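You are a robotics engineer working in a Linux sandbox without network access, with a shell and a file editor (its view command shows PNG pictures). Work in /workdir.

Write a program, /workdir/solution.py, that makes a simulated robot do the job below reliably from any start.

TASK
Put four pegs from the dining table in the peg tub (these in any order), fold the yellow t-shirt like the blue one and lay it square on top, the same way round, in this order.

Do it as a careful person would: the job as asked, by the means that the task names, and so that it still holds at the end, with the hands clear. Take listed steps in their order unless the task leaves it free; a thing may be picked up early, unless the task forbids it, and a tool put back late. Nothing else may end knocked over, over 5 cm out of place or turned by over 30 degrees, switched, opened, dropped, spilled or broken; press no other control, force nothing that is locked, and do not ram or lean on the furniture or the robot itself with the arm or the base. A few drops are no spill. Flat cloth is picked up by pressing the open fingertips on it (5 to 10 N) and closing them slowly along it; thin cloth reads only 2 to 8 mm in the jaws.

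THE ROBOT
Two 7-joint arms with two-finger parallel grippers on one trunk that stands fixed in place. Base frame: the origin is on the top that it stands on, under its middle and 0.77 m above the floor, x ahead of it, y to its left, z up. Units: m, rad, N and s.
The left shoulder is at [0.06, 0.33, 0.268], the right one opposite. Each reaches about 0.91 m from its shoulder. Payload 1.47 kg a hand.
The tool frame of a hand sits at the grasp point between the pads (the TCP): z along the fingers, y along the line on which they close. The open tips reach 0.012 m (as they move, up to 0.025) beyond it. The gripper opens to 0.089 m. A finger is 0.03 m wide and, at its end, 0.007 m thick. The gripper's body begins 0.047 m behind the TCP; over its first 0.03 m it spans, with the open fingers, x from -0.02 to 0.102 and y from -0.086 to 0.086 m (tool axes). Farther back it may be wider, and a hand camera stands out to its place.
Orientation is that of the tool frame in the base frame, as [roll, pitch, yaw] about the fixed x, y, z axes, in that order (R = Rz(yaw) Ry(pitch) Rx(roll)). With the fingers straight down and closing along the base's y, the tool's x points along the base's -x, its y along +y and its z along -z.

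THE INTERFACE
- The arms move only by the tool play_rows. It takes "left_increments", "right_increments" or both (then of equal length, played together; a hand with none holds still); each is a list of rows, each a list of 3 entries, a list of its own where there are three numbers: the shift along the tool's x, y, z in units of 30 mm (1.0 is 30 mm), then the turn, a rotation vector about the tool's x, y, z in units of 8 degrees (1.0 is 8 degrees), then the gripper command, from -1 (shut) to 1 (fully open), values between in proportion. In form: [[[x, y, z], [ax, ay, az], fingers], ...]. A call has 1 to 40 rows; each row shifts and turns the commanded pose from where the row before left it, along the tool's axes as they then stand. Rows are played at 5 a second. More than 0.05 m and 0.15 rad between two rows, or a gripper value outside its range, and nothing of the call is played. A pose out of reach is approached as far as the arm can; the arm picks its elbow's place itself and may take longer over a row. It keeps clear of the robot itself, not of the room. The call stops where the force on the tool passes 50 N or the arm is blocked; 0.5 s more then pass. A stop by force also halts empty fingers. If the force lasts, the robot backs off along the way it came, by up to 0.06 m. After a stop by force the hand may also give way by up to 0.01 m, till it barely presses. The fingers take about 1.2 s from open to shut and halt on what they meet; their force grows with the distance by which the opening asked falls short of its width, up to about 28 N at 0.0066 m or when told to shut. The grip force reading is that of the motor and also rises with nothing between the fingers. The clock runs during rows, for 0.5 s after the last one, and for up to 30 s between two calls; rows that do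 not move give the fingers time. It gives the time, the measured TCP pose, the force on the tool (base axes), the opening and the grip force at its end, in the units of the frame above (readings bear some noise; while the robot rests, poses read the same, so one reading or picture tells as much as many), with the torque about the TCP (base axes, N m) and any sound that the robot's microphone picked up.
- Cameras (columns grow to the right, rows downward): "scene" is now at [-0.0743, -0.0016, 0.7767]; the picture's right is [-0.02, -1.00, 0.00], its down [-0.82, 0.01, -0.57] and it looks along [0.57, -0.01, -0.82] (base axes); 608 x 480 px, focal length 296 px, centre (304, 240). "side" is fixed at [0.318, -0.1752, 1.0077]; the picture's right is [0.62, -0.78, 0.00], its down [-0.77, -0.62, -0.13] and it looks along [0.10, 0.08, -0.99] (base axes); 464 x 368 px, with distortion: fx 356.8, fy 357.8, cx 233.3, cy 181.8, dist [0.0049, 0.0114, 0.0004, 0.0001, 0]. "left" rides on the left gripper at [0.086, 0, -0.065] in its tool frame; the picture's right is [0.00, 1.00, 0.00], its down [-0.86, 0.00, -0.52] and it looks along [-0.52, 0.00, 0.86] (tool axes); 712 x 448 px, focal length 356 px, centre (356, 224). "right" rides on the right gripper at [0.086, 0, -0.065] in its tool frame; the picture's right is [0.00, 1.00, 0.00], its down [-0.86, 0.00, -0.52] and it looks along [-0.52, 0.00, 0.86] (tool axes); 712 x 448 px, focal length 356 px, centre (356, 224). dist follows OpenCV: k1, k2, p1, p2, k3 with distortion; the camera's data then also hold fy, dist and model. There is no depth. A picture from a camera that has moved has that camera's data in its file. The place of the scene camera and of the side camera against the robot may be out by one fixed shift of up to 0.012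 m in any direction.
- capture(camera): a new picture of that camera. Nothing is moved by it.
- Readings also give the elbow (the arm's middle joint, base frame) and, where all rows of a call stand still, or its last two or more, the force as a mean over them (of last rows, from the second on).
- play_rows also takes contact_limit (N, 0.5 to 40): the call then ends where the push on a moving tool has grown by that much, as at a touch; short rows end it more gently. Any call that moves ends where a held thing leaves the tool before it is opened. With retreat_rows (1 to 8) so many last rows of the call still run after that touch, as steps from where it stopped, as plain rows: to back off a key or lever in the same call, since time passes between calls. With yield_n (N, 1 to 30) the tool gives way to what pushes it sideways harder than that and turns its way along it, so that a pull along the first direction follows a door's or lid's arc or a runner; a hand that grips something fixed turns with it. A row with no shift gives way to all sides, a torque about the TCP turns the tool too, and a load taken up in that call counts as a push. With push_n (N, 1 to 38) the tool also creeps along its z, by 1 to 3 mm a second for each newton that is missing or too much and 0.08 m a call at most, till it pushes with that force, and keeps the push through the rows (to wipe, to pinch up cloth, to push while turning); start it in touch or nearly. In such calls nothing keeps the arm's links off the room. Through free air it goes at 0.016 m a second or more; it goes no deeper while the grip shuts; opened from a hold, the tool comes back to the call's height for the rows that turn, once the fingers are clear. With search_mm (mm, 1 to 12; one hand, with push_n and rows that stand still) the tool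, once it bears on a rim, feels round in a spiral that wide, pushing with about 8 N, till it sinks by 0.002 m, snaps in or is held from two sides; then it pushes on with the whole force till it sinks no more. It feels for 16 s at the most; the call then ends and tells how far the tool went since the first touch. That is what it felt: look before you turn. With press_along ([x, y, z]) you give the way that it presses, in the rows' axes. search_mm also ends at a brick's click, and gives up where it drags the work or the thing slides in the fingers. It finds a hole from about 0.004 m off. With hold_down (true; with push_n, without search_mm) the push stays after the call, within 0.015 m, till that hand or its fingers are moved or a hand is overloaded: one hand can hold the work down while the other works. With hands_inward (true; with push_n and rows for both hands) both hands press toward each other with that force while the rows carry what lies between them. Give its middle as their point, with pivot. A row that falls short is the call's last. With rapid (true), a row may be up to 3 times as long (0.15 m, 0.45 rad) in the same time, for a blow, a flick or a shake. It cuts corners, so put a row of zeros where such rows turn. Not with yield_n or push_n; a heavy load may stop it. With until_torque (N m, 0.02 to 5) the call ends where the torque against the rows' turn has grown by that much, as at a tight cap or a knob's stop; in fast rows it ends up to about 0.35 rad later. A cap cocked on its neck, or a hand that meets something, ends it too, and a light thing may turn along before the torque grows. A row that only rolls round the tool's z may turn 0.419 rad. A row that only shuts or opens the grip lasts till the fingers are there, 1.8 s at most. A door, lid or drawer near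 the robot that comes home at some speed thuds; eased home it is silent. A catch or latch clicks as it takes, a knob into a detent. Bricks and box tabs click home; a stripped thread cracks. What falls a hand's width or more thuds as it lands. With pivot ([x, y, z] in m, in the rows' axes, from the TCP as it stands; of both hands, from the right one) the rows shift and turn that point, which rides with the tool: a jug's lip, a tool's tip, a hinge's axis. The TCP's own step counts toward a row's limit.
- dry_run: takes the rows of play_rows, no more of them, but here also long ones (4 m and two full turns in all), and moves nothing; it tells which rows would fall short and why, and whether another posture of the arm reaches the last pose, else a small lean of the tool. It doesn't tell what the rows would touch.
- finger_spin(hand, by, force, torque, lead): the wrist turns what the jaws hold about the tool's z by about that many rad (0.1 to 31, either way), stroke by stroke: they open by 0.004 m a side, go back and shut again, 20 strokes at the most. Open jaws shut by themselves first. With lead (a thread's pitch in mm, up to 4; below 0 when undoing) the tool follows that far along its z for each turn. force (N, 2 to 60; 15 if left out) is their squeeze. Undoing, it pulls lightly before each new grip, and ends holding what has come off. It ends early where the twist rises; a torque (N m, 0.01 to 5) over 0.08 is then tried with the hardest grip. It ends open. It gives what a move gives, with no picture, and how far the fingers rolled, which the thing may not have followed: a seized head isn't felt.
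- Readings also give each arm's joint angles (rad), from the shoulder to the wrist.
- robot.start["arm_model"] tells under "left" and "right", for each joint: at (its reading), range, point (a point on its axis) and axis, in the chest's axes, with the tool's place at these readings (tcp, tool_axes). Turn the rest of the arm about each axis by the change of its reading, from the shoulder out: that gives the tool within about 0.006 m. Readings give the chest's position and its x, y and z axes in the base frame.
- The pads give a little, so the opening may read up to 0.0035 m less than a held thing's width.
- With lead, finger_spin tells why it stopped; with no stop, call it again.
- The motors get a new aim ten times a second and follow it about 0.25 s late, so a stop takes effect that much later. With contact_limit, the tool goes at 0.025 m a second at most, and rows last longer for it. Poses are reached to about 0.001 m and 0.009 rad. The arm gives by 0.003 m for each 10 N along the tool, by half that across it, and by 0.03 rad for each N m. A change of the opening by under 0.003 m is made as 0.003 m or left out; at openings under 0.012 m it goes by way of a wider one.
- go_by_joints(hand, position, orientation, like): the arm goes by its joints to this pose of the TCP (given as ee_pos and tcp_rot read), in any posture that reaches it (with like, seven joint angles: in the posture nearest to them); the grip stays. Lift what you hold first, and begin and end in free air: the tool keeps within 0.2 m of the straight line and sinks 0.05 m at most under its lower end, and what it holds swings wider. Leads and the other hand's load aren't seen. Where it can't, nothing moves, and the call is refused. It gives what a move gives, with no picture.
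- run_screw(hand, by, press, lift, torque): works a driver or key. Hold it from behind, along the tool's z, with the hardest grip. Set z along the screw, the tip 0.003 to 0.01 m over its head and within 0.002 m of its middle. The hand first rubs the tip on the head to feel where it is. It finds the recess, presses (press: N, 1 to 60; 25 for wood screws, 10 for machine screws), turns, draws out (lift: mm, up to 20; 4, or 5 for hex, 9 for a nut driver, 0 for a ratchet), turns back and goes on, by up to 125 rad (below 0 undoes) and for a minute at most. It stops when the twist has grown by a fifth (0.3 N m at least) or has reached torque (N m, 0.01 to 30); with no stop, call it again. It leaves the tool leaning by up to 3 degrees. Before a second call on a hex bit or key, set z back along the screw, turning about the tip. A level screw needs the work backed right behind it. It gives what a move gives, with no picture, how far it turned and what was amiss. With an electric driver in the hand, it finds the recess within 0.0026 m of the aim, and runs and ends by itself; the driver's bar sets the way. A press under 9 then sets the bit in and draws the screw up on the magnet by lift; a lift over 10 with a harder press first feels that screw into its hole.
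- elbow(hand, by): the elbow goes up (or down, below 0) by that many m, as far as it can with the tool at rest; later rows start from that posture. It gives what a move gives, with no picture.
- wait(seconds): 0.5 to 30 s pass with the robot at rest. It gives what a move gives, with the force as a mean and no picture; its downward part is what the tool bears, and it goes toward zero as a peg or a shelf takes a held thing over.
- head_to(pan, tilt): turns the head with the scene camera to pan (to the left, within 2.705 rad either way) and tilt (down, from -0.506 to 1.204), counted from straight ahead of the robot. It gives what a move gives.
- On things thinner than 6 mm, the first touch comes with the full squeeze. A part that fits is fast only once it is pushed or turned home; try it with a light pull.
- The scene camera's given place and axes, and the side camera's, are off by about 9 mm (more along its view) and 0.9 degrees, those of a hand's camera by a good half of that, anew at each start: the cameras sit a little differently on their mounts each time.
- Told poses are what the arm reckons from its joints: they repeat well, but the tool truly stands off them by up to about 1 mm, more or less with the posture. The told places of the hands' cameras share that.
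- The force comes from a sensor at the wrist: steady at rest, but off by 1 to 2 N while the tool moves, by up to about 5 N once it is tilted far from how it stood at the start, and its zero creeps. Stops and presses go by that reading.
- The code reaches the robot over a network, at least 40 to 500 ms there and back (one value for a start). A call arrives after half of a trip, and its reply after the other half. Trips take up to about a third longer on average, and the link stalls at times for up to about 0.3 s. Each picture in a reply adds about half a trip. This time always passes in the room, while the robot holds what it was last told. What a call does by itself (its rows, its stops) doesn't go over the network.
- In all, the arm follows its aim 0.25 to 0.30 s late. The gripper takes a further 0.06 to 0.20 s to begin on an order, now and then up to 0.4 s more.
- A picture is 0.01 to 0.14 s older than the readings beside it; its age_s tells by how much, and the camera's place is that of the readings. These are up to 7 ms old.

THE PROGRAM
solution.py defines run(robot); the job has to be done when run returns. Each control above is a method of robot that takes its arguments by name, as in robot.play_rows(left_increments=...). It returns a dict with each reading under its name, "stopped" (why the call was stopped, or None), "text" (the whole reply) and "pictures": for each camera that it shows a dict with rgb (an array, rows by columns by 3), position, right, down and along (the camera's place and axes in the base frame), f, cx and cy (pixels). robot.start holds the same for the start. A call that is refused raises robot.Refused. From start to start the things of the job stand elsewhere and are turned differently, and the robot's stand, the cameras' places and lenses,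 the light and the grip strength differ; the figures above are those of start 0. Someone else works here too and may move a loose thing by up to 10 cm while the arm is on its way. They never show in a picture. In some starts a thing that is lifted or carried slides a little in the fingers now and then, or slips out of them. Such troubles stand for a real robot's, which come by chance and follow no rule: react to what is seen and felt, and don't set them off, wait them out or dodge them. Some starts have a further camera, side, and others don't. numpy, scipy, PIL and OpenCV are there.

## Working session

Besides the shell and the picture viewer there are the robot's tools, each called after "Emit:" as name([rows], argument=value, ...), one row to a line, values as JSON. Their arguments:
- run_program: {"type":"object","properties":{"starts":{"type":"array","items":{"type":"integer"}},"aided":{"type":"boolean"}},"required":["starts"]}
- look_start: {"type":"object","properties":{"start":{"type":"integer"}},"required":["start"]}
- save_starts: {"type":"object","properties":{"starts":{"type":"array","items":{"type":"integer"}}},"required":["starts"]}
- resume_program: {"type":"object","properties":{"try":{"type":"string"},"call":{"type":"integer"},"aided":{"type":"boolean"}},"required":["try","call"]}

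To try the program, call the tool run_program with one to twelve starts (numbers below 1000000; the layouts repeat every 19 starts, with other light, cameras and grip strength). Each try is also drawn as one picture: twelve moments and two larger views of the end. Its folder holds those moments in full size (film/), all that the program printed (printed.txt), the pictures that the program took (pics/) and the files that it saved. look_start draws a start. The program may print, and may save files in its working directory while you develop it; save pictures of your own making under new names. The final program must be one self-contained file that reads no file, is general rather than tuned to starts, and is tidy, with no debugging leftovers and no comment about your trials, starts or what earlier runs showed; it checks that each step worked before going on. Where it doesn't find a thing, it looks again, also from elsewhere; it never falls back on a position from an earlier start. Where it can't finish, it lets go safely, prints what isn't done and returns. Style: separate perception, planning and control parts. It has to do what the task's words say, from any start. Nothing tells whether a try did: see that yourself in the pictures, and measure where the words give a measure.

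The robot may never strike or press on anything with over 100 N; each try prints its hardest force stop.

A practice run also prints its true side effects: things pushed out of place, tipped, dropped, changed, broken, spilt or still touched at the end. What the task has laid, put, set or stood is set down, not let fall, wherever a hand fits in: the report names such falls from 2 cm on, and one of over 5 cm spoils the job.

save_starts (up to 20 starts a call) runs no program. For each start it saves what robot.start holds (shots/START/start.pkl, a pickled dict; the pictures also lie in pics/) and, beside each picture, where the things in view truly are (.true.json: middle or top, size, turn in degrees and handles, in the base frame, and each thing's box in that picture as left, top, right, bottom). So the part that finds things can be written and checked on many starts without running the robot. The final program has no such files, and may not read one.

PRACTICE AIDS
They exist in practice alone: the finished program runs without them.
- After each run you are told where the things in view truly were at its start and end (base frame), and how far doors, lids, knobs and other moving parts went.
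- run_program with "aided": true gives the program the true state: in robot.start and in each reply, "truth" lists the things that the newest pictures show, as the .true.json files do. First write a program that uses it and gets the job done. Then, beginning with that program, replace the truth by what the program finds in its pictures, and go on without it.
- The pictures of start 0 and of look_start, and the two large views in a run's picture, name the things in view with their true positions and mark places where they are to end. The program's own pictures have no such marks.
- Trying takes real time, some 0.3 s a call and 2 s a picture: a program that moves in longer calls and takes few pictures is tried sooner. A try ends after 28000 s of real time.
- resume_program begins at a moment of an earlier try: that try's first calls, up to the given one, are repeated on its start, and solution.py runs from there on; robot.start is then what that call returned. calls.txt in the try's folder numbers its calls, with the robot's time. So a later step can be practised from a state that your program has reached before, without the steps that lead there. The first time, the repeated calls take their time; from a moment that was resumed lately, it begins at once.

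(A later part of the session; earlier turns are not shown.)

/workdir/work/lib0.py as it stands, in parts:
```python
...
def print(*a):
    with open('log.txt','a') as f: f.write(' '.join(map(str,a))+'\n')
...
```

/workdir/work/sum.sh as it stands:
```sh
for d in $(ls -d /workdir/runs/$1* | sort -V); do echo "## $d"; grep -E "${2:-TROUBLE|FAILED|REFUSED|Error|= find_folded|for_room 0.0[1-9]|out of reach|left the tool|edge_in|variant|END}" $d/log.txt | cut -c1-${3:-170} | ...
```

View /workdir/work/m1.png

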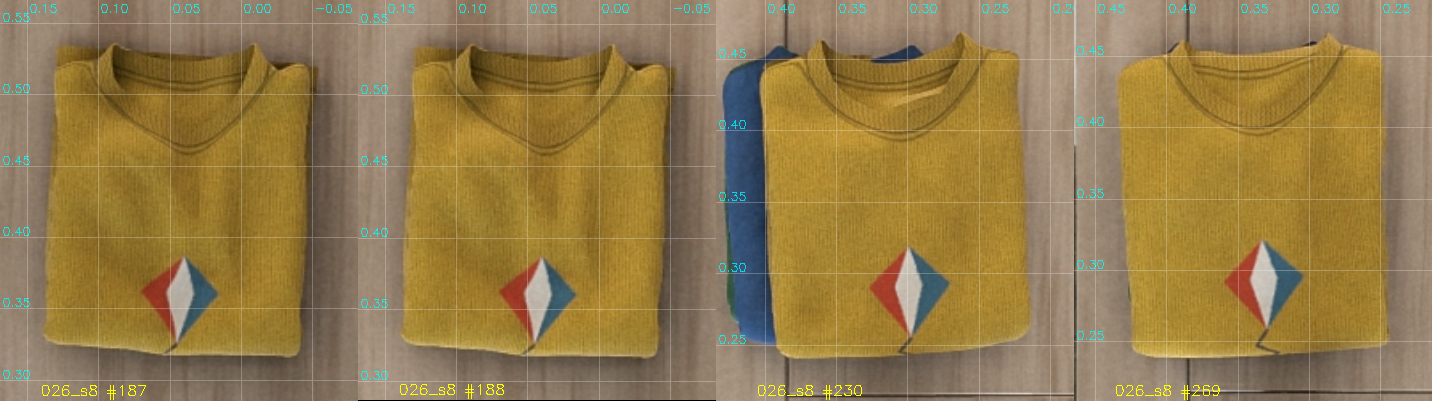

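Emit:
run_program(starts=[0,1,2,3,4,5,6,7,9,10,11], aided=true)

```text
start 0: the program ran to its end; ended at 400 s after 235 calls; force stops 0; side effects: none; picture: runs/027_start0/film.png
truly, at the start (base frame, m): peg middle [0.68, -0.358, 0.008], turned 27.0 degrees; line tub top [0.329, -0.211, 0.004], turned 96.0 degrees; peg middle [0.564, -0.305, 0.008], turned -77.0 degrees; peg middle [0.684, -0.21, 0.008], turned -173.0 degrees; peg middle [0.371, -0.33, 0.008], turned 70.0 degrees; yellow t-shirt middle [0.507, 0.03, 0.002], its own corners (two of the hem, then the upper outer ends) [[0.276, -0.136, 0.002], [0.275, 0.197, 0.002], [0.622, 0.283, 0.003], [0.622, -0.222, 0.003]], the middle of its top edge [0.71, 0.03, 0.002], 100% lying open; peg tub middle [0.329, -0.211, 0.028], turned 96.0 degrees; folded blue t-shirt middle [0.4, 0.335, 0.031], turned -89.0 degrees; folded green t-shirt middle [0.406, 0.341, 0.01], turned -92.0 degrees
truly, at the end (base frame, m): peg middle [0.353, -0.209, 0.012], turned 94.0 degrees; line tub top [0.329, -0.212, 0.004], turned 96.0 degrees; peg middle [0.314, -0.213, 0.012], turned 96.0 degrees; peg middle [0.33, -0.191, 0.028], turned -176.0 degrees; peg middle [0.332, -0.23, 0.028], turned 6.0 degrees; yellow t-shirt middle [0.397, 0.338, 0.052], its own corners (two of the hem, then the upper outer ends) [[0.498, 0.369, 0.051], [0.503, 0.296, 0.051], [0.419, 0.387, 0.055], [0.412, 0.308, 0.046]], the middle of its top edge [0.502, 0.348, 0.049], 28% lying open; folded blue t-shirt middle [0.401, 0.335, 0.031], turned -89.0 degrees; folded green t-shirt middle [0.406, 0.341, 0.01], turned -92.0 degrees; peg tub middle [0.329, -0.212, 0.028], turned 96.0 degrees

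start 1: the program ran to its end; ended at 413 s after 225 calls; force stops 0; side effects: none; picture: runs/027_start1/film.png
truly, at the start (base frame, m): peg middle [0.57, -0.306, 0.008], turned -50.0 degrees; line tub top [0.227, -0.268, 0.004], turned 90.0 degrees; peg middle [0.396, -0.295, 0.008], turned 107.0 degrees; peg middle [0.132, -0.168, 0.008], turned 155.0 degrees; peg middle [0.471, -0.308, 0.008], turned -154.0 degrees; yellow t-shirt middle [0.407, -0.02, 0.002], its own corners (two of the hem, then the upper outer ends) [[0.176, -0.187, 0.002], [0.176, 0.146, 0.002], [0.522, 0.232, 0.003], [0.522, -0.272, 0.003]], the middle of its top edge [0.61, -0.02, 0.002], 100% lying open; peg tub middle [0.227, -0.268, 0.028], turned 90.0 degrees
truly, at the end (base frame, m): peg middle [0.252, -0.268, 0.012], turned -88.0 degrees; line tub top [0.227, -0.269, 0.004], turned 90.0 degrees; peg middle [0.209, -0.269, 0.012], turned -86.0 degrees; peg middle [0.226, -0.252, 0.028], turned 4.0 degrees; peg middle [0.225, -0.288, 0.028], turned -1.0 degrees; yellow t-shirt middle [0.279, 0.291, 0.053], its own corners (two of the hem, then the upper outer ends) [[0.377, 0.335, 0.05], [0.342, 0.256, 0.053], [0.31, 0.275, 0.046], [0.267, 0.355, 0.05]], the middle of its top edge [0.386, 0.29, 0.043], 28% lying open; folded blue t-shirt middle [0.293, 0.286, 0.031], turned -87.0 degrees; folded green t-shirt middle [0.298, 0.292, 0.01], turned -90.0 degrees; peg tub middle [0.227, -0.269, 0.028], turned 90.0 degrees

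start 2: the program ran to its end; ended at 377 s after 209 calls; force stops 3, the hardest at 57 N; side effects: none; picture: runs/027_start2/film.png
truly, at the start (base frame, m): peg middle [0.414, -0.317, 0.008], turned 94.0 degrees; line tub top [0.336, -0.207, 0.004], turned 91.0 degrees; peg middle [0.63, -0.247, 0.008], turned 48.0 degrees; peg middle [0.632, -0.332, 0.008], turned 89.0 degrees; peg middle [0.456, -0.287, 0.008], turned -97.0 degrees; yellow t-shirt middle [0.457, 0.03, 0.002], its own corners (two of the hem, then the upper outer ends) [[0.226, -0.136, 0.002], [0.225, 0.197, 0.002], [0.572, 0.283, 0.003], [0.572, -0.222, 0.003]], the middle of its top edge [0.66, 0.03, 0.002], 100% lying open; peg tub middle [0.336, -0.207, 0.028], turned 91.0 degrees; folded blue t-shirt middle [0.345, 0.319, 0.031], turned -89.0 degrees; folded green t-shirt middle [0.35, 0.325, 0.01], turned -91.0 degrees
truly, at the end (base frame, m): peg middle [0.359, -0.206, 0.012], turned -86.0 degrees; line tub top [0.336, -0.207, 0.004], turned 91.0 degrees; peg middle [0.321, -0.206, 0.012], turned -88.0 degrees; peg middle [0.338, -0.186, 0.028], turned 3.0 degrees; peg middle [0.338, -0.224, 0.028], turned 0.0 degrees; yellow t-shirt middle [0.451, 0.017, 0.007], its own corners (two of the hem, then the upper outer ends) [[0.229, -0.108, 0.013], [0.228, 0.057, 0.01], [0.558, -0.013, 0.019], [0.577, -0.047, 0.024]], the middle of its top edge [0.652, 0.033, 0.002], 62% lying open; peg tub middle [0.336, -0.207, 0.028], turned 91.0 degrees; folded blue t-shirt middle [0.345, 0.319, 0.031], turned -89.0 degrees; folded green t-shirt middle [0.35, 0.325, 0.01], turned -91.0 degrees
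Not done: folding the yellow t-shirt, laying it square on the blue one (the left hand fell short).
The arms could not be parked (stopped (right hand): the force on the tool passed its limit at 50 N (the readings are from after the stop); the commanded pose is now the measured one).

start 3: the program ran to its end; ended at 385 s after 224 calls; force stops 0; side effects: none; picture: runs/027_start3/film.png
truly, at the start (base frame, m): peg middle [0.575, -0.259, 0.008], turned 178.0 degrees; line tub top [0.354, -0.204, 0.004], turned 97.0 degrees; peg middle [0.25, -0.251, 0.008], turned 80.0 degrees; peg middle [0.41, -0.323, 0.008], turned 108.0 degrees; peg middle [0.49, -0.317, 0.008], turned -12.0 degrees; yellow t-shirt middle [0.457, 0.03, 0.002], its own corners (two of the hem, then the upper outer ends) [[0.226, -0.136, 0.002], [0.225, 0.197, 0.002], [0.572, 0.283, 0.003], [0.572, -0.222, 0.003]], the middle of its top edge [0.66, 0.03, 0.002], 100% lying open; peg tub middle [0.354, -0.204, 0.028], turned 97.0 degrees; folded blue t-shirt middle [0.348, 0.345, 0.031], turned -87.0 degrees
truly, at the end (base frame, m): peg middle [0.376, -0.201, 0.012], turned -84.0 degrees; line tub top [0.354, -0.204, 0.004], turned 97.0 degrees; peg middle [0.337, -0.206, 0.012], turned -83.0 degrees; peg middle [0.352, -0.185, 0.028], turned 5.0 degrees; peg middle [0.356, -0.222, 0.028], turned 7.0 degrees; yellow t-shirt middle [0.334, 0.351, 0.053], its own corners (two of the hem, then the upper outer ends) [[0.432, 0.381, 0.052], [0.435, 0.324, 0.052], [0.353, 0.389, 0.065], [0.328, 0.393, 0.052]], the middle of its top edge [0.44, 0.346, 0.049], 27% lying open; folded blue t-shirt middle [0.348, 0.345, 0.031], turned -87.0 degrees; folded green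 t-shirt middle [0.353, 0.351, 0.01], turned -90.0 degrees; peg tub middle [0.354, -0.204, 0.028], turned 97.0 degrees

start 4: the program ran to its end; ended at 466 s after 245 calls; force stops 0; side effects: none; picture: runs/027_start4/film.png
truly, at the start (base frame, m): peg middle [0.128, -0.001, 0.008], turned 15.0 degrees; line tub top [0.223, -0.213, 0.004], turned 85.0 degrees; peg middle [0.455, -0.348, 0.008], turned -87.0 degrees; peg middle [0.599, -0.307, 0.008], turned 111.0 degrees; peg middle [0.35, -0.319, 0.008], turned 70.0 degrees; yellow t-shirt middle [0.457, 0.03, 0.002], its own corners (two of the hem, then the upper outer ends) [[0.226, -0.137, 0.002], [0.226, 0.196, 0.002], [0.572, 0.282, 0.003], [0.572, -0.222, 0.003]], the middle of its top edge [0.66, 0.03, 0.002], 100% lying open; peg tub middle [0.223, -0.213, 0.028], turned 85.0 degrees; folded blue t-shirt middle [0.351, 0.343, 0.031], turned -87.0 degrees; folded green t-shirt middle [0.356, 0.35, 0.01], turned -89.0 degrees
truly, at the end (base frame, m): peg middle [0.243, -0.216, 0.012], turned 83.0 degrees; line tub top [0.224, -0.213, 0.004], turned 85.0 degrees; peg middle [0.209, -0.211, 0.012], turned -93.0 degrees; peg middle [0.226, -0.192, 0.028], turned -2.0 degrees; peg middle [0.222, -0.23, 0.028], turned -3.0 degrees; yellow t-shirt middle [0.341, 0.349, 0.052], its own corners (two of the hem, then the upper outer ends) [[0.444, 0.381, 0.052], [0.445, 0.309, 0.05], [0.36, 0.394, 0.067], [0.355, 0.397, 0.05]], the middle of its top edge [0.448, 0.355, 0.05], 28% lying open; folded blue t-shirt middle [0.351, 0.343, 0.031], turned -87.0 degrees; folded green t-shirt middle [0.356, 0.35, 0.01], turned -89.0 degrees; peg tub middle [0.224, -0.213, 0.028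], turned 85.0 degrees

start 5: the program ran to its end; ended at 508 s after 244 calls; force stops 0; side effects: none; picture: runs/027_start5/film.png
truly, at the start (base frame, m): peg middle [0.565, -0.303, 0.008], turned -3.0 degrees; line tub top [0.266, -0.263, 0.004], turned 91.0 degrees; peg middle [0.649, -0.225, 0.008], turned 76.0 degrees; peg middle [0.488, -0.381, 0.008], turned 154.0 degrees; peg middle [0.39, -0.282, 0.008], turned 46.0 degrees; yellow t-shirt middle [0.457, -0.02, 0.002], its own corners (two of the hem, then the upper outer ends) [[0.226, -0.187, 0.002], [0.226, 0.146, 0.002], [0.572, 0.232, 0.003], [0.572, -0.272, 0.003]], the middle of its top edge [0.66, -0.02, 0.002], 100% lying open; peg tub middle [0.266, -0.263, 0.028], turned 91.0 degrees; folded blue t-shirt middle [0.343, 0.275, 0.031], turned -89.0 degrees; folded green t-shirt middle [0.348, 0.282, 0.01], turned -91.0 degrees
truly, at the end (base frame, m): peg middle [0.293, -0.264, 0.012], turned 88.0 degrees; line tub top [0.268, -0.264, 0.004], turned 91.0 degrees; peg middle [0.25, -0.264, 0.012], turned 91.0 degrees; peg middle [0.269, -0.243, 0.028], turned 179.0 degrees; peg middle [0.268, -0.281, 0.028], turned 2.0 degrees; yellow t-shirt middle [0.319, 0.27, 0.056], its own corners (two of the hem, then the upper outer ends) [[0.443, 0.307, 0.054], [0.438, 0.254, 0.057], [0.303, 0.252, 0.062], [0.325, 0.292, 0.046]], the middle of its top edge [0.393, 0.278, 0.048], 25% lying open; folded blue t-shirt middle [0.344, 0.275, 0.031], turned -89.0 degrees; folded green t-shirt middle [0.348, 0.282, 0.01], turned -91.0 degrees; peg tub middle [0.268, -0.264, 0.028], turned 91.0 degrees

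start 6: the program ran to its end; ended at 399 s after 237 calls; force stops 0; side effects: none; picture: runs/027_start6/film.png
truly, at the start (base frame, m): peg middle [0.65, -0.295, 0.008], turned 179.0 degrees; line tub top [0.291, -0.211, 0.004], turned 103.0 degrees; peg middle [0.616, -0.349, 0.008], turned -171.0 degrees; peg middle [0.404, -0.235, 0.008], turned 92.0 degrees; peg middle [0.467, -0.303, 0.008], turned -71.0 degrees; yellow t-shirt middle [0.457, 0.03, 0.002], its own corners (two of the hem, then the upper outer ends) [[0.226, -0.136, 0.002], [0.225, 0.197, 0.002], [0.572, 0.283, 0.003], [0.572, -0.222, 0.003]], the middle of its top edge [0.66, 0.03, 0.002], 100% lying open; peg tub middle [0.291, -0.211, 0.028], turned 103.0 degrees
truly, at the end (base frame, m): peg middle [0.313, -0.206, 0.012], turned -75.0 degrees; line tub top [0.291, -0.211, 0.004], turned 103.0 degrees; peg middle [0.277, -0.216, 0.012], turned 103.0 degrees; peg middle [0.287, -0.192, 0.028], turned -168.0 degrees; peg middle [0.295, -0.229, 0.028], turned 13.0 degrees; yellow t-shirt middle [0.351, 0.363, 0.052], its own corners (two of the hem, then the upper outer ends) [[0.447, 0.384, 0.049], [0.441, 0.335, 0.051], [0.375, 0.415, 0.057], [0.375, 0.323, 0.052]], the middle of its top edge [0.46, 0.348, 0.056], 27% lying open; folded blue t-shirt middle [0.365, 0.357, 0.031], turned -90.0 degrees; folded green t-shirt middle [0.37, 0.363, 0.01], turned -93.0 degrees; peg tub middle [0.291, -0.211, 0.028], turned 103.0 degrees

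start 7: the program ran to its end; ended at 578 s after 307 calls; force stops 0; side effects: none; picture: runs/027_start7/film.png
truly, at the start (base frame, m): peg middle [0.663, -0.365, 0.008], turned -154.0 degrees; line tub top [0.419, -0.264, 0.004], turned 95.0 degrees; peg middle [0.462, -0.404, 0.008], turned 94.0 degrees; peg middle [0.577, -0.382, 0.008], turned -44.0 degrees; peg middle [0.224, -0.116, 0.008], turned -85.0 degrees; yellow t-shirt middle [0.507, -0.02, 0.002], its own corners (two of the hem, then the upper outer ends) [[0.276, -0.186, 0.002], [0.275, 0.147, 0.002], [0.622, 0.233, 0.003], [0.622, -0.272, 0.003]], the middle of its top edge [0.71, -0.02, 0.002], 100% lying open; peg tub middle [0.419, -0.264, 0.028], turned 95.0 degrees; folded blue t-shirt middle [0.41, 0.281, 0.031], turned -88.0 degrees; folded green t-shirt middle [0.416, 0.287, 0.01], turned -90.0 degrees
truly, at the end (base frame, m): peg middle [0.44, -0.263, 0.012], turned 92.0 degrees; line tub top [0.419, -0.264, 0.004], turned 95.0 degrees; peg middle [0.403, -0.265, 0.012], turned -86.0 degrees; peg middle [0.418, -0.243, 0.028], turned -178.0 degrees; peg middle [0.422, -0.281, 0.028], turned -175.0 degrees; yellow t-shirt middle [0.373, 0.285, 0.06], its own corners (two of the hem, then the upper outer ends) [[0.358, 0.284, 0.054], [0.5, 0.372, 0.047], [0.314, 0.249, 0.066], [0.323, 0.214, 0.052]], the middle of its top edge [0.417, 0.177, 0.021], 26% lying open; folded blue t-shirt middle [0.411, 0.282, 0.031], turned -88.0 degrees; folded green t-shirt middle [0.416, 0.288, 0.01], turned -90.0 degrees; peg tub middle [0.419, -0.264, 0.028], turned 95.0 degrees
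Not done: laying it square on the blue one (held thing left the tool).

start 9: the program ran to its end; ended at 567 s after 292 calls; force stops 0; side effects: peg was let fall 2 cm into its place; picture: runs/027_start9/film.png
truly, at the start (base frame, m): peg middle [0.337, -0.357, 0.008], turned 90.0 degrees; line tub top [0.305, -0.203, 0.004], turned 92.0 degrees; peg middle [0.431, -0.265, 0.008], turned 107.0 degrees; peg middle [0.159, -0.089, 0.008], turned 63.0 degrees; peg middle [0.626, -0.257, 0.008], turned -109.0 degrees; yellow t-shirt middle [0.457, 0.03, 0.002], its own corners (two of the hem, then the upper outer ends) [[0.226, -0.137, 0.002], [0.226, 0.196, 0.002], [0.572, 0.282, 0.003], [0.572, -0.222, 0.003]], the middle of its top edge [0.66, 0.03, 0.002], 100% lying open; peg tub middle [0.305, -0.203, 0.028], turned 92.0 degrees; folded blue t-shirt middle [0.357, 0.336, 0.031], turned -87.0 degrees; folded green t-shirt middle [0.362, 0.342, 0.01], turned -90.0 degrees
truly, at the end (base frame, m): peg middle [0.328, -0.202, 0.012], turned -86.0 degrees; line tub top [0.306, -0.203, 0.004], turned 92.0 degrees; peg middle [0.29, -0.205, 0.012], turned -88.0 degrees; peg middle [0.279, -0.184, 0.03], turned 18.0 degrees; peg middle [0.309, -0.223, 0.028], turned -176.0 degrees; yellow t-shirt middle [0.341, 0.335, 0.053], its own corners (two of the hem, then the upper outer ends) [[0.441, 0.372, 0.051], [0.45, 0.301, 0.047], [0.346, 0.382, 0.062], [0.339, 0.371, 0.054]], the middle of its top edge [0.447, 0.343, 0.045], 28% lying open; folded blue t-shirt middle [0.357, 0.336, 0.031], turned -87.0 degrees; folded green t-shirt middle [0.362, 0.342, 0.01], turned -90.0 degrees; peg tub middle [0.306, -0.203, 0.028], turned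 92.0 degrees

start 10: the program ran to its end; ended at 496 s after 259 calls; force stops 0; side effects: none; picture: runs/027_start10/film.png
truly, at the start (base frame, m): peg middle [0.471, -0.251, 0.008], turned -44.0 degrees; line tub top [0.339, -0.214, 0.004], turned 100.0 degrees; peg middle [0.43, -0.351, 0.008], turned 97.0 degrees; peg middle [0.51, -0.364, 0.008], turned -84.0 degrees; peg middle [0.361, -0.344, 0.008], turned 85.0 degrees; yellow t-shirt middle [0.457, 0.03, 0.002], its own corners (two of the hem, then the upper outer ends) [[0.226, -0.136, 0.002], [0.225, 0.197, 0.002], [0.572, 0.283, 0.003], [0.572, -0.222, 0.003]], the middle of its top edge [0.66, 0.03, 0.002], 100% lying open; peg tub middle [0.339, -0.214, 0.028], turned 100.0 degrees; folded blue t-shirt middle [0.368, 0.345, 0.031], turned -86.0 degrees
truly, at the end (base frame, m): peg middle [0.36, -0.211, 0.012], turned 98.0 degrees; line tub top [0.339, -0.214, 0.004], turned 100.0 degrees; peg middle [0.322, -0.217, 0.012], turned 101.0 degrees; peg middle [0.336, -0.194, 0.028], turned -169.0 degrees; peg middle [0.341, -0.232, 0.028], turned 12.0 degrees; yellow t-shirt middle [0.352, 0.351, 0.053], its own corners (two of the hem, then the upper outer ends) [[0.451, 0.387, 0.047], [0.446, 0.324, 0.048], [0.37, 0.396, 0.064], [0.354, 0.399, 0.05]], the middle of its top edge [0.459, 0.348, 0.045], 27% lying open; folded blue t-shirt middle [0.369, 0.346, 0.031], turned -86.0 degrees; folded green t-shirt middle [0.373, 0.352, 0.01], turned -89.0 degrees; peg tub middle [0.339, -0.214, 0.028], turned 100.0 degrees

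start 11: the program ran to its end; ended at 422 s after 242 calls; force stops 0; side effects: none; picture: runs/027_start11/film.png
truly, at the start (base frame, m): peg middle [0.339, -0.361, 0.008], turned 81.0 degrees; line tub top [0.369, -0.206, 0.004], turned 89.0 degrees; peg middle [0.616, -0.24, 0.008], turned -162.0 degrees; peg middle [0.386, -0.32, 0.008], turned 89.0 degrees; peg middle [0.509, -0.279, 0.008], turned -164.0 degrees; yellow t-shirt middle [0.457, 0.03, 0.002], its own corners (two of the hem, then the upper outer ends) [[0.226, -0.137, 0.002], [0.226, 0.196, 0.002], [0.572, 0.282, 0.003], [0.572, -0.222, 0.003]], the middle of its top edge [0.66, 0.03, 0.002], 100% lying open; peg tub middle [0.369, -0.206, 0.028], turned 89.0 degrees
truly, at the end (base frame, m): peg middle [0.39, -0.207, 0.012], turned 87.0 degrees; line tub top [0.369, -0.206, 0.004], turned 89.0 degrees; peg middle [0.353, -0.204, 0.012], turned 89.0 degrees; peg middle [0.371, -0.185, 0.028], turned 176.0 degrees; peg middle [0.37, -0.223, 0.028], turned 178.0 degrees; yellow t-shirt middle [0.348, 0.347, 0.053], its own corners (two of the hem, then the upper outer ends) [[0.471, 0.399, 0.046], [0.474, 0.328, 0.044], [0.296, 0.348, 0.055], [0.32, 0.372, 0.047]], the middle of its top edge [0.434, 0.353, 0.048], 29% lying open; folded blue t-shirt middle [0.347, 0.347, 0.031], turned -88.0 degrees; folded green t-shirt middle [0.351, 0.352, 0.01], turned -90.0 degrees; peg tub middle [0.369, -0.206, 0.028], turned 89.0 degrees
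```

```bash
cd /workdir; bash work/sum.sh 027 "variant|TROUBLE|FAILED|REFUSED|Error|out of reach|left the tool|edge_in|passed its" 150; for d in $(ls -d runs/027* | sort -V); do echo $d $(grep -A1 "= find_folded" $d/log.txt | tail -2 | tr '\n' ' ' | sed 's/profile.*out/out/' | cut -c20-) $(grep truth $d/log.txt | tail -1 | grep -o "'top_z': [.0-9]*"); done; RES=0.0009 H=0.16 W=0.135 COLS=6 python3 work/tops.py 027 -1
```

```text
## /workdir/runs/027_start0
variant 0 {'slip': (1, 'left', 0.3)}
  TROUBLE in lay_over held thing left the tool
## /workdir/runs/027_start1
variant 1 {'slip': (1, 'right', 0.6)}
  TROUBLE in lay_over held thing left the tool
## /workdir/runs/027_start2
variant 2 {'slip': (2, 'right', 0.6)}
  TROUBLE in lay_over held thing left the tool
#143 go_by_joints REFUSED it found no way there; nothing moved
   !! left hand out of reach, approached as far as the arm can: row 20 (row 20: the arm would meet the other arm; short by 0.026 m and 0.0 rad)
  TROUBLE in lay_over the left hand fell short
#154 go_by_joints REFUSED it found no way there; nothing moved
   !! left hand out of reach, approached as far as the arm can: row 20 (row 20: the arm would meet the other arm; short by 0.023 m and 0.0 rad)
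  TROUBLE in lay_over the left hand fell short
#165 go_by_joints REFUSED it found no way there; nothing moved
   !! stopped in row 4 (right hand): the force on the tool passed its limit at 53 N (the readings are from after the stop) (hand on the other arm); th
  TROUBLE in lay_over stopped in row 4 (right hand): the force on the tool passed its limit at 53 N (the readings are from after the stop) (hand on th
#180 go_by_joints REFUSED it found no way there; nothing moved
   !! left hand out of reach, approached as far as the arm can: row 20 (row 20: the arm would meet the other arm; short by 0.03 m and 0.0 rad)
  TROUBLE in lay_over the left hand fell short
#191 go_by_joints REFUSED it found no way there; nothing moved
   !! stopped in row 4 (right hand): the force on the tool passed its limit at 57 N (the readings are from after the stop) (hand on the other arm); th
  TROUBLE in lay_over stopped in row 4 (right hand): the force on the tool passed its limit at 57 N (the readings are from after the stop) (hand on th
#206 go_by_joints REFUSED it found no way there; nothing moved
   !! left hand out of reach, approached as far as the arm can: row 20 (row 20: the arm would meet the other arm; short by 0.03 m and 0.0 rad)
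  TROUBLE in lay_over the left hand fell short
  TROUBLE in until_done the left hand fell short
FAILED the left hand fell short
   !! stopped (right hand): the force on the tool passed its limit at 50 N (the readings are from after the stop); the commanded pose is now the measu
## /workdir/runs/027_start3
variant 3 {'slip': (2, 'left', 0.3)}
  TROUBLE in lay_over held thing left the tool
## /workdir/runs/027_start4
variant 4 {'slip': (3, 'left', 0.4)}
  TROUBLE in lay_over held thing left the tool
## /workdir/runs/027_start5
variant 5 {'slip': (3, 'right', 0.75)}
  TROUBLE in lay_over held thing left the tool
## /workdir/runs/027_start6
variant 6 {'slip': (4, 'left', 0.12)}
  TROUBLE in lay_over held thing left the tool
## /workdir/runs/027_start7
variant 7 {'slip': (4, 'right', 0.45)}
  TROUBLE in lay_over held thing left the tool
  TROUBLE in until_done held thing left the tool
FAILED held thing left the tool
## /workdir/runs/027_start9
variant 9 {'peg': (3, 0.8), 'off': (-0.03, 0, 0)}
  TROUBLE in hover_over_tub held thing left the tool
  TROUBLE in lay_over a pinch missed the cloth
## /workdir/runs/027_start10
variant 10 {'peg': (4, 0.3), 'off': (0.0, 0.0, 14)}
  TROUBLE in hover_over_tub held thing left the tool
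## /workdir/runs/027_start11
variant 11 {'off': (0.03, 0.0, 0)}
runs/027_start0 rtBox(0.4049,0.3369 a2.7 L0.2269 W0.1961 H0.000) out 0.002 'top_z': 0.069
runs/027_start1 rtBox(0.2880,0.2904 a1.7 L0.2227 W0.1916 H0.000) out 0.003 'top_z': 0.075
runs/027_start2 'top_z': 0.05
runs/027_start3 rtBox(0.3442,0.3504 a0.4 L0.2214 W0.1868 H0.000) out 0.005 'top_z': 0.078
runs/027_start4 rtBox(0.3489,0.3466 a2.9 L0.2284 W0.1920 H0.000) out 0.002 'top_z': 0.075
runs/027_start5 rtBox(0.3388,0.2753 a3.0 L0.2183 W0.1810 H0.000) out 0.003 'top_z': 0.091
runs/027_start6 rtBox(0.3595,0.3615 a-2.5 L0.2261 W0.1873 H0.000) out 0.004 'top_z': 0.072
runs/027_start7 rtBox(0.3977,0.2760 a10.2 L0.2096 W0.1904 H0.000) out 0.017 'top_z': 0.106
runs/027_start9 rtBox(0.3513,0.3342 a4.3 L0.2240 W0.1899 H0.000) out 0.003 'top_z': 0.072
runs/027_start10 rtBox(0.3601,0.3493 a0.5 L0.2196 W0.1890 H0.000) out 0.003 'top_z': 0.073
runs/027_start11 rtBox(0.3626,0.3475 a3.8 L0.2184 W0.2019 H0.000) out 0.009 'top_z': 0.084
```

View /workdir/work/m1.png

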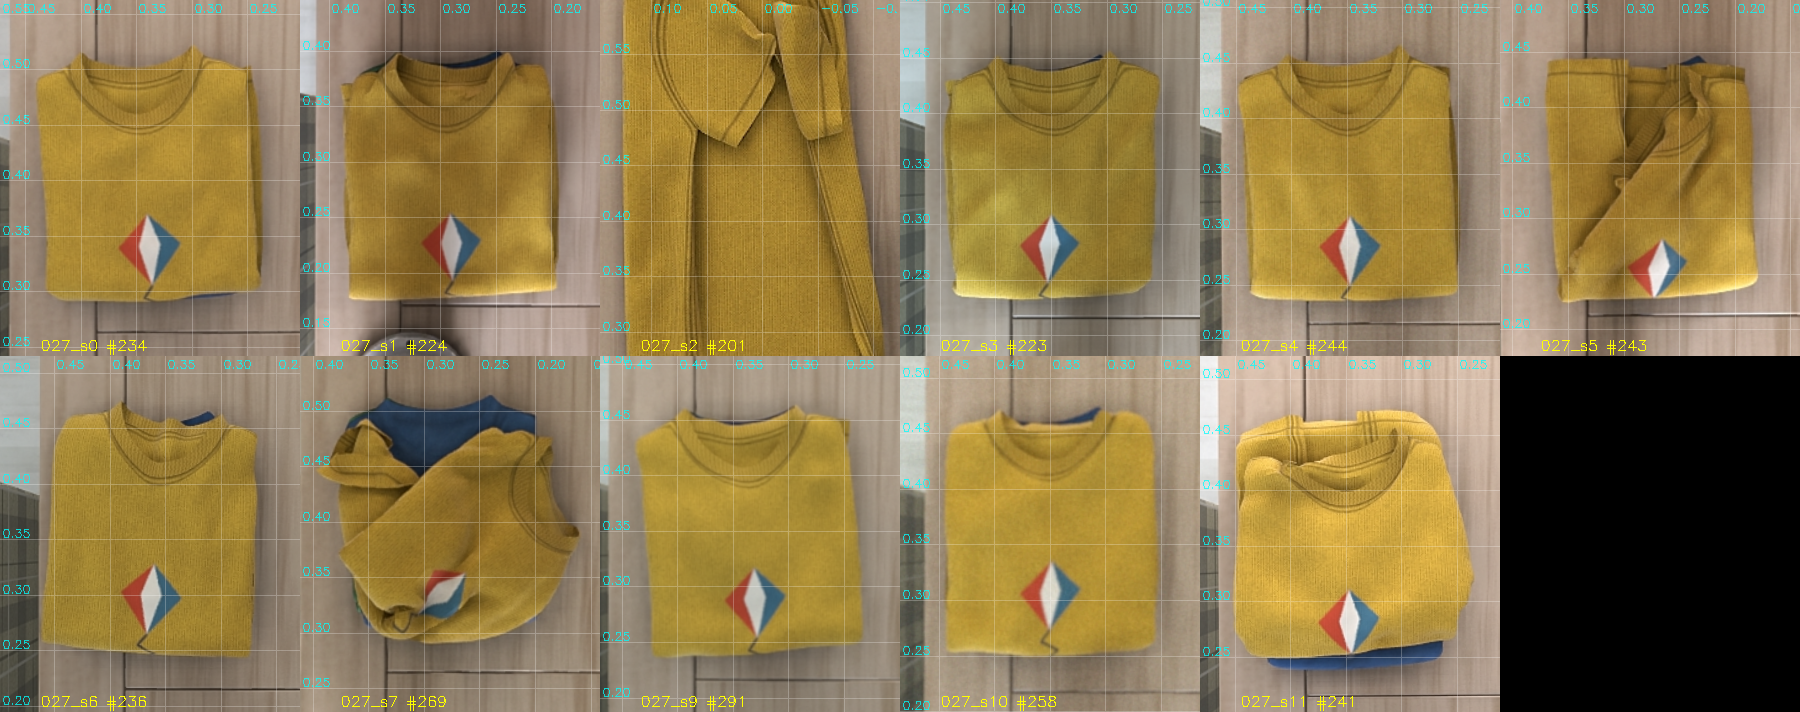

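```bash
cd /workdir; sed -n '/INJECTED/,$p' runs/027_start2/log.txt | cut -c1-210 | grep -v truth | head -48; tail -8 runs/027_start2/log.txt | cut -c1-220; RES=0.0012 H=0.27 W=0.27 python3 work/tops.py 027_start2 2:5; sed -n '/STEP lay_on_pile/,$p' runs/027_start9/log.txt | grep -B4 TROUBLE | cut -c1-200
```

```text
   !! INJECTED slip right
#130 carry<lay_over<fold_side t=232 w=405 l[ 0.245 -0.112  0.028] F[0. 1. 3.] g0.0024/28.2 J3,7=0.1,1.3 r[ 0.572 -0.186  0.026] F[-0. -0. -0.] g0.0/20.9 J3,7=0.0,0.2
  TROUBLE in lay_over held thing left the tool
#131 lower<let_go<until_done t=233 w=412 l[ 0.245 -0.112  0.028] F[0. 1. 3.] g0.0024/28.2 J3,7=0.1,1.3
#132 let_go<until_done<fold_shirt t=235 w=426 l[ 0.244 -0.112  0.028] F[ 0. -0.  0.] g0.0256/0.1 J3,7=0.1,1.3 r[ 0.572 -0.185  0.027] F[-0.  0. -0.] g0.0248/0.0 J3,7=0.0,0.2
#133 rise<let_go<until_done t=237 w=435 l[ 0.245 -0.11   0.164] F[ 0.  0. -0.] g0.0256/0.2 J3,7=0.1,1.2 r[ 0.572 -0.184  0.164] F[-0.  0. -0.] g0.0248/0.0 J3,7=0.0,0.2
#134 travel<park<look_from t=238 w=437 r[ 0.571 -0.184  0.151] F[ 0.  0. -0.] g0.0888/0.1 J3,7=0.0,0.2
#135 travel<park<look_from t=240 w=439 r[ 0.319 -0.52   0.292] F[-0.  0.  0.] g0.0888/0.2 J3,7=-0.1,-0.6
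#136 travel<look_from<look_down_on t=242 w=440 l[ 0.245 -0.11   0.151] F[0. 0. 0.] g0.0888/0.0 J3,7=0.1,1.2
#137 travel<look_from<look_down_on t=244 w=442 l[ 0.386 -0.004  0.35 ] F[ 1. -0.  0.] g0.0888/0.0 J3,7=0.2,1.1
#138 capture left picture<look_from<look_down_on
  = track_shirt ShirtBox(0.4427,0.0334 a0.5 L0.4509 W0.3316 H0.000)
    profile [92 94 94 95 94 94 93 92] [146 143 138 129 122 115 112 106] out 0.003
  = slide_for_room 0.0000
#139 travel<park<hover t=247 w=446 l[0.32  0.519 0.292] F[ 0.  0. -0.] g0.0888/0.2 J3,7=-0.1,-0.6
#140 travel<hover<lay_over t=248 w=447 r[ 0.32  -0.52   0.304] F[-0.  0.  0.] g0.0356/0.1 J3,7=-0.1,-0.6
#141 travel<hover<lay_over t=251 w=450 r[ 0.401 -0.081  0.164] F[0. 0. 0.] g0.0356/0.2 J3,7=0.1,0.5
#142 travel<hover<lay_over t=253 w=452 l[0.32  0.52  0.305] F[ 0.  0. -0.] g0.0284/0.1 J3,7=-0.1,-0.6
#143 go_by_joints REFUSED it found no way there; nothing moved
#144 travel<hover<lay_over t=258 w=457 l[ 0.25  -0.078  0.17 ] F[-0. 18.  4.] g0.0284/0.1 J3,7=1.5,0.8
   !! left hand out of reach, approached as far as the arm can: row 20 (row 20: the arm would meet the other arm; short by 0.026 m and 0.0 rad)
  TROUBLE in lay_over the left hand fell short
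#145 travel<park<look_from t=259 w=458 r[ 0.403 -0.087  0.153] F[ -2. -16.   4.] g0.0888/0.1 J3,7=0.1,0.5
#146 travel<park<look_from t=261 w=461 r[ 0.32  -0.521  0.292] F[-0.  0.  0.] g0.0888/0.1 J3,7=-0.1,-0.6
#147 travel<look_from<look_down_on t=263 w=462 l[ 0.246 -0.082  0.158] F[ 0.  0. -0.] g0.0888/0.1 J3,7=1.6,0.7
#148 travel<look_from<look_down_on t=266 w=465 l[ 0.383 -0.007  0.35 ] F[ 0. -0.  0.] g0.0888/0.0 J3,7=0.2,1.1
#149 capture left picture<look_from<look_down_on
  = track_shirt ShirtBox(0.4427,0.0333 a0.6 L0.4509 W0.3316 H0.000)
    profile [92 93 94 94 94 94 93 91] [145 143 138 129 122 115 112 106] out 0.003
  = slide_for_room 0.0000
#150 travel<park<hover t=269 w=468 l[0.32  0.52  0.292] F[-0.  0.  0.] g0.0888/0.1 J3,7=-0.1,-0.6
#151 travel<hover<lay_over t=270 w=470 r[ 0.32  -0.521  0.304] F[-0.  0. -0.] g0.0356/0.0 J3,7=-0.1,-0.6
#152 travel<hover<lay_over t=272 w=472 r[ 0.401 -0.081  0.165] F[-1.  0. -0.] g0.0356/0.1 J3,7=0.2,0.5
#153 travel<hover<lay_over t=273 w=473 l[0.32  0.519 0.305] F[ 0.  0. -0.] g0.0484/1.4 J3,7=-0.1,-0.6
#154 go_by_joints REFUSED it found no way there; nothing moved
#155 travel<hover<lay_over t=278 w=478 l[ 0.25  -0.079  0.169] F[-1. 18.  4.] g0.0284/0.0 J3,7=1.5,0.8
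   !! left hand out of reach, approached as far as the arm can: row 20 (row 20: the arm would meet the other arm; short by 0.023 m and 0.0 rad)
  TROUBLE in lay_over the left hand fell short
#156 travel<park<look_from t=279 w=479 r[ 0.403 -0.087  0.154] F[ -2. -18.   5.] g0.076/0.2 J3,7=0.2,0.5
#157 travel<park<look_from t=282 w=482 r[ 0.32  -0.52   0.292] F[-0. -0.  0.] g0.0888/0.0 J3,7=-0.1,-0.6
#158 travel<look_from<look_down_on t=284 w=483 l[ 0.245 -0.083  0.156] F[-0.  0.  0.] g0.0888/0.1 J3,7=1.6,0.7
#159 travel<look_from<look_down_on t=286 w=486 l[ 0.383 -0.007  0.35 ] F[ 0. -0.  0.] g0.0888/0.1 J3,7=0.2,1.1
#160 capture left picture<look_from<look_down_on
  = track_shirt ShirtBox(0.4427,0.0330 a0.6 L0.4509 W0.3316 H0.000)
    profile [92 93 94 95 94 94 93 92] [145 143 137 129 122 114 111 106] out 0.003
  = slide_for_room 0.0000
#161 travel<park<hover t=289 w=489 l[0.32  0.52  0.292] F[-0.  0.  0.] g0.0888/0.1 J3,7=-0.1,-0.6
#162 travel<hover<lay_over t=291 w=491 r[ 0.32  -0.519  0.305] F[ 0.  0. -0.] g0.036/0.0 J3,7=-0.1,-0.6
  TROUBLE in until_done the left hand fell short
FAILED the left hand fell short
#208 travel<park<run t=375 w=580 l[ 0.25  -0.075  0.161] F[-2. 15.  9.] g0.0888/0.0 J3,7=1.5,0.8
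   !! stops so far: 2, the hardest at 57 N
#209 travel<park<run t=377 w=582 l[ 0.315 -0.     0.203] F[2. 2. 2.] g0.0888/0.0 J3,7=1.3,0.4
   !! stops so far: 3, the hardest at 57 N
   !! stopped (right hand): the force on the tool passed its limit at 50 N (the readings are from after the stop); the commanded pose is now the measured one
END 209
```

View /workdir/work/m1.png

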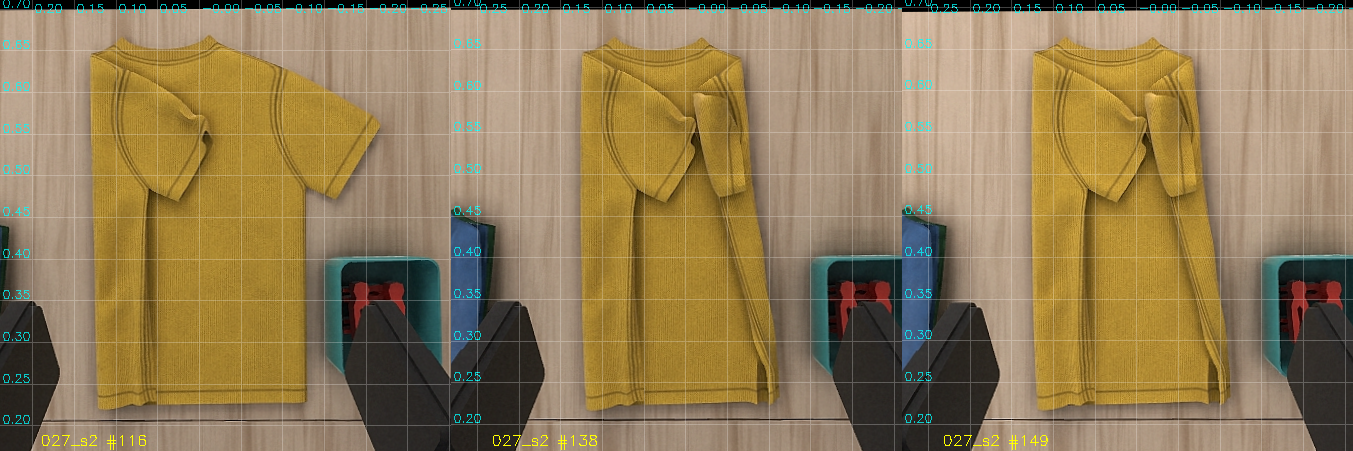

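```bash
cd /workdir; grep -rl "dry_run" runs/*/calls.txt | head -3; cat > solution.py <<'E'
def run(robot):
    for rows in ([[[0,0,-0.5],[0,0,0],1]]*2, [[[0,-1.5,0],[0,0,0],1]]*12, [[[-1.5,0,0],[0,0,0],1]]*14):
        r=robot.dry_run(left_increments=rows)
        print({k:v for k,v in r.items() if k not in ('pictures','truth') and not k.startswith(('left_','right_','chest'))})
E
```

```text
runs/009_start1/calls.txt
runs/009_start15/calls.txt
runs/009_start16/calls.txt
```

Emit:
run_program(starts=[0], aided=true)

```text
start 0: the program ran to its end; ended at 0 s after 3 calls; force stops 0; side effects: none; picture: runs/028_start0/film.png
truly, at the start (base frame, m): peg middle [0.68, -0.358, 0.008], turned 27.0 degrees; line tub top [0.329, -0.211, 0.004], turned 96.0 degrees; peg middle [0.564, -0.305, 0.008], turned -77.0 degrees; peg middle [0.684, -0.21, 0.008], turned -173.0 degrees; peg middle [0.371, -0.33, 0.008], turned 70.0 degrees; yellow t-shirt middle [0.507, 0.03, 0.002], its own corners (two of the hem, then the upper outer ends) [[0.276, -0.136, 0.002], [0.275, 0.197, 0.002], [0.622, 0.283, 0.003], [0.622, -0.222, 0.003]], the middle of its top edge [0.71, 0.03, 0.002], 100% lying open; peg tub middle [0.329, -0.211, 0.028], turned 96.0 degrees; folded blue t-shirt middle [0.4, 0.335, 0.031], turned -89.0 degrees; folded green t-shirt middle [0.406, 0.341, 0.01], turned -92.0 degrees
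truly, at the end (base frame, m): peg middle [0.68, -0.358, 0.008], turned 27.0 degrees; line tub top [0.329, -0.211, 0.004], turned 96.0 degrees; peg middle [0.564, -0.305, 0.008], turned -77.0 degrees; peg middle [0.684, -0.21, 0.008], turned -173.0 degrees; peg middle [0.371, -0.33, 0.008], turned 70.0 degrees; yellow t-shirt middle [0.507, 0.03, 0.002], its own corners (two of the hem, then the upper outer ends) [[0.276, -0.136, 0.002], [0.275, 0.197, 0.002], [0.622, 0.283, 0.003], [0.622, -0.222, 0.003]], the middle of its top edge [0.71, 0.03, 0.002], 100% lying open; peg tub middle [0.329, -0.211, 0.028], turned 96.0 degrees; folded blue t-shirt middle [0.4, 0.335, 0.031], turned -89.0 degrees; folded green t-shirt middle [0.406, 0.341, 0.01], turned -92.0 degrees
{'stopped': None, 'text': 'every row is in reach', 'every row is in reach': ''}
{'stopped': None, 'text': 'left hand would fall short: row 4, 5, 6, 7, 8, 9, 10, 11, 12 (row 4: the arm is stretched; short by 0.006 m and 0.0 rad; no clear posture reaches the last pose from here)', 'left hand would fall short': 'row 4, 5, 6, 7, 8, 9, 10, 11, 12 (row 4: the arm is stretched; short by 0.006 m and 0.0 rad; no clear posture reaches the last pose from here)'}
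{'stopped': None, 'text': 'left hand would fall short: row 4, 5, 6, 7, 8, 9, 10, 11, 12, 13, 14 (row 4: the arm is stretched; short by 0.039 m and 0.0 rad; no clear posture reaches the last pose from here)', 'left hand would fall short': 'row 4, 5, 6, 7, 8, 9, 10, 11, 12, 13, 14 (row 4: the arm is stretched; short by 0.039 m and 0.0 rad; no clear posture reaches the last pose from here)'}
```

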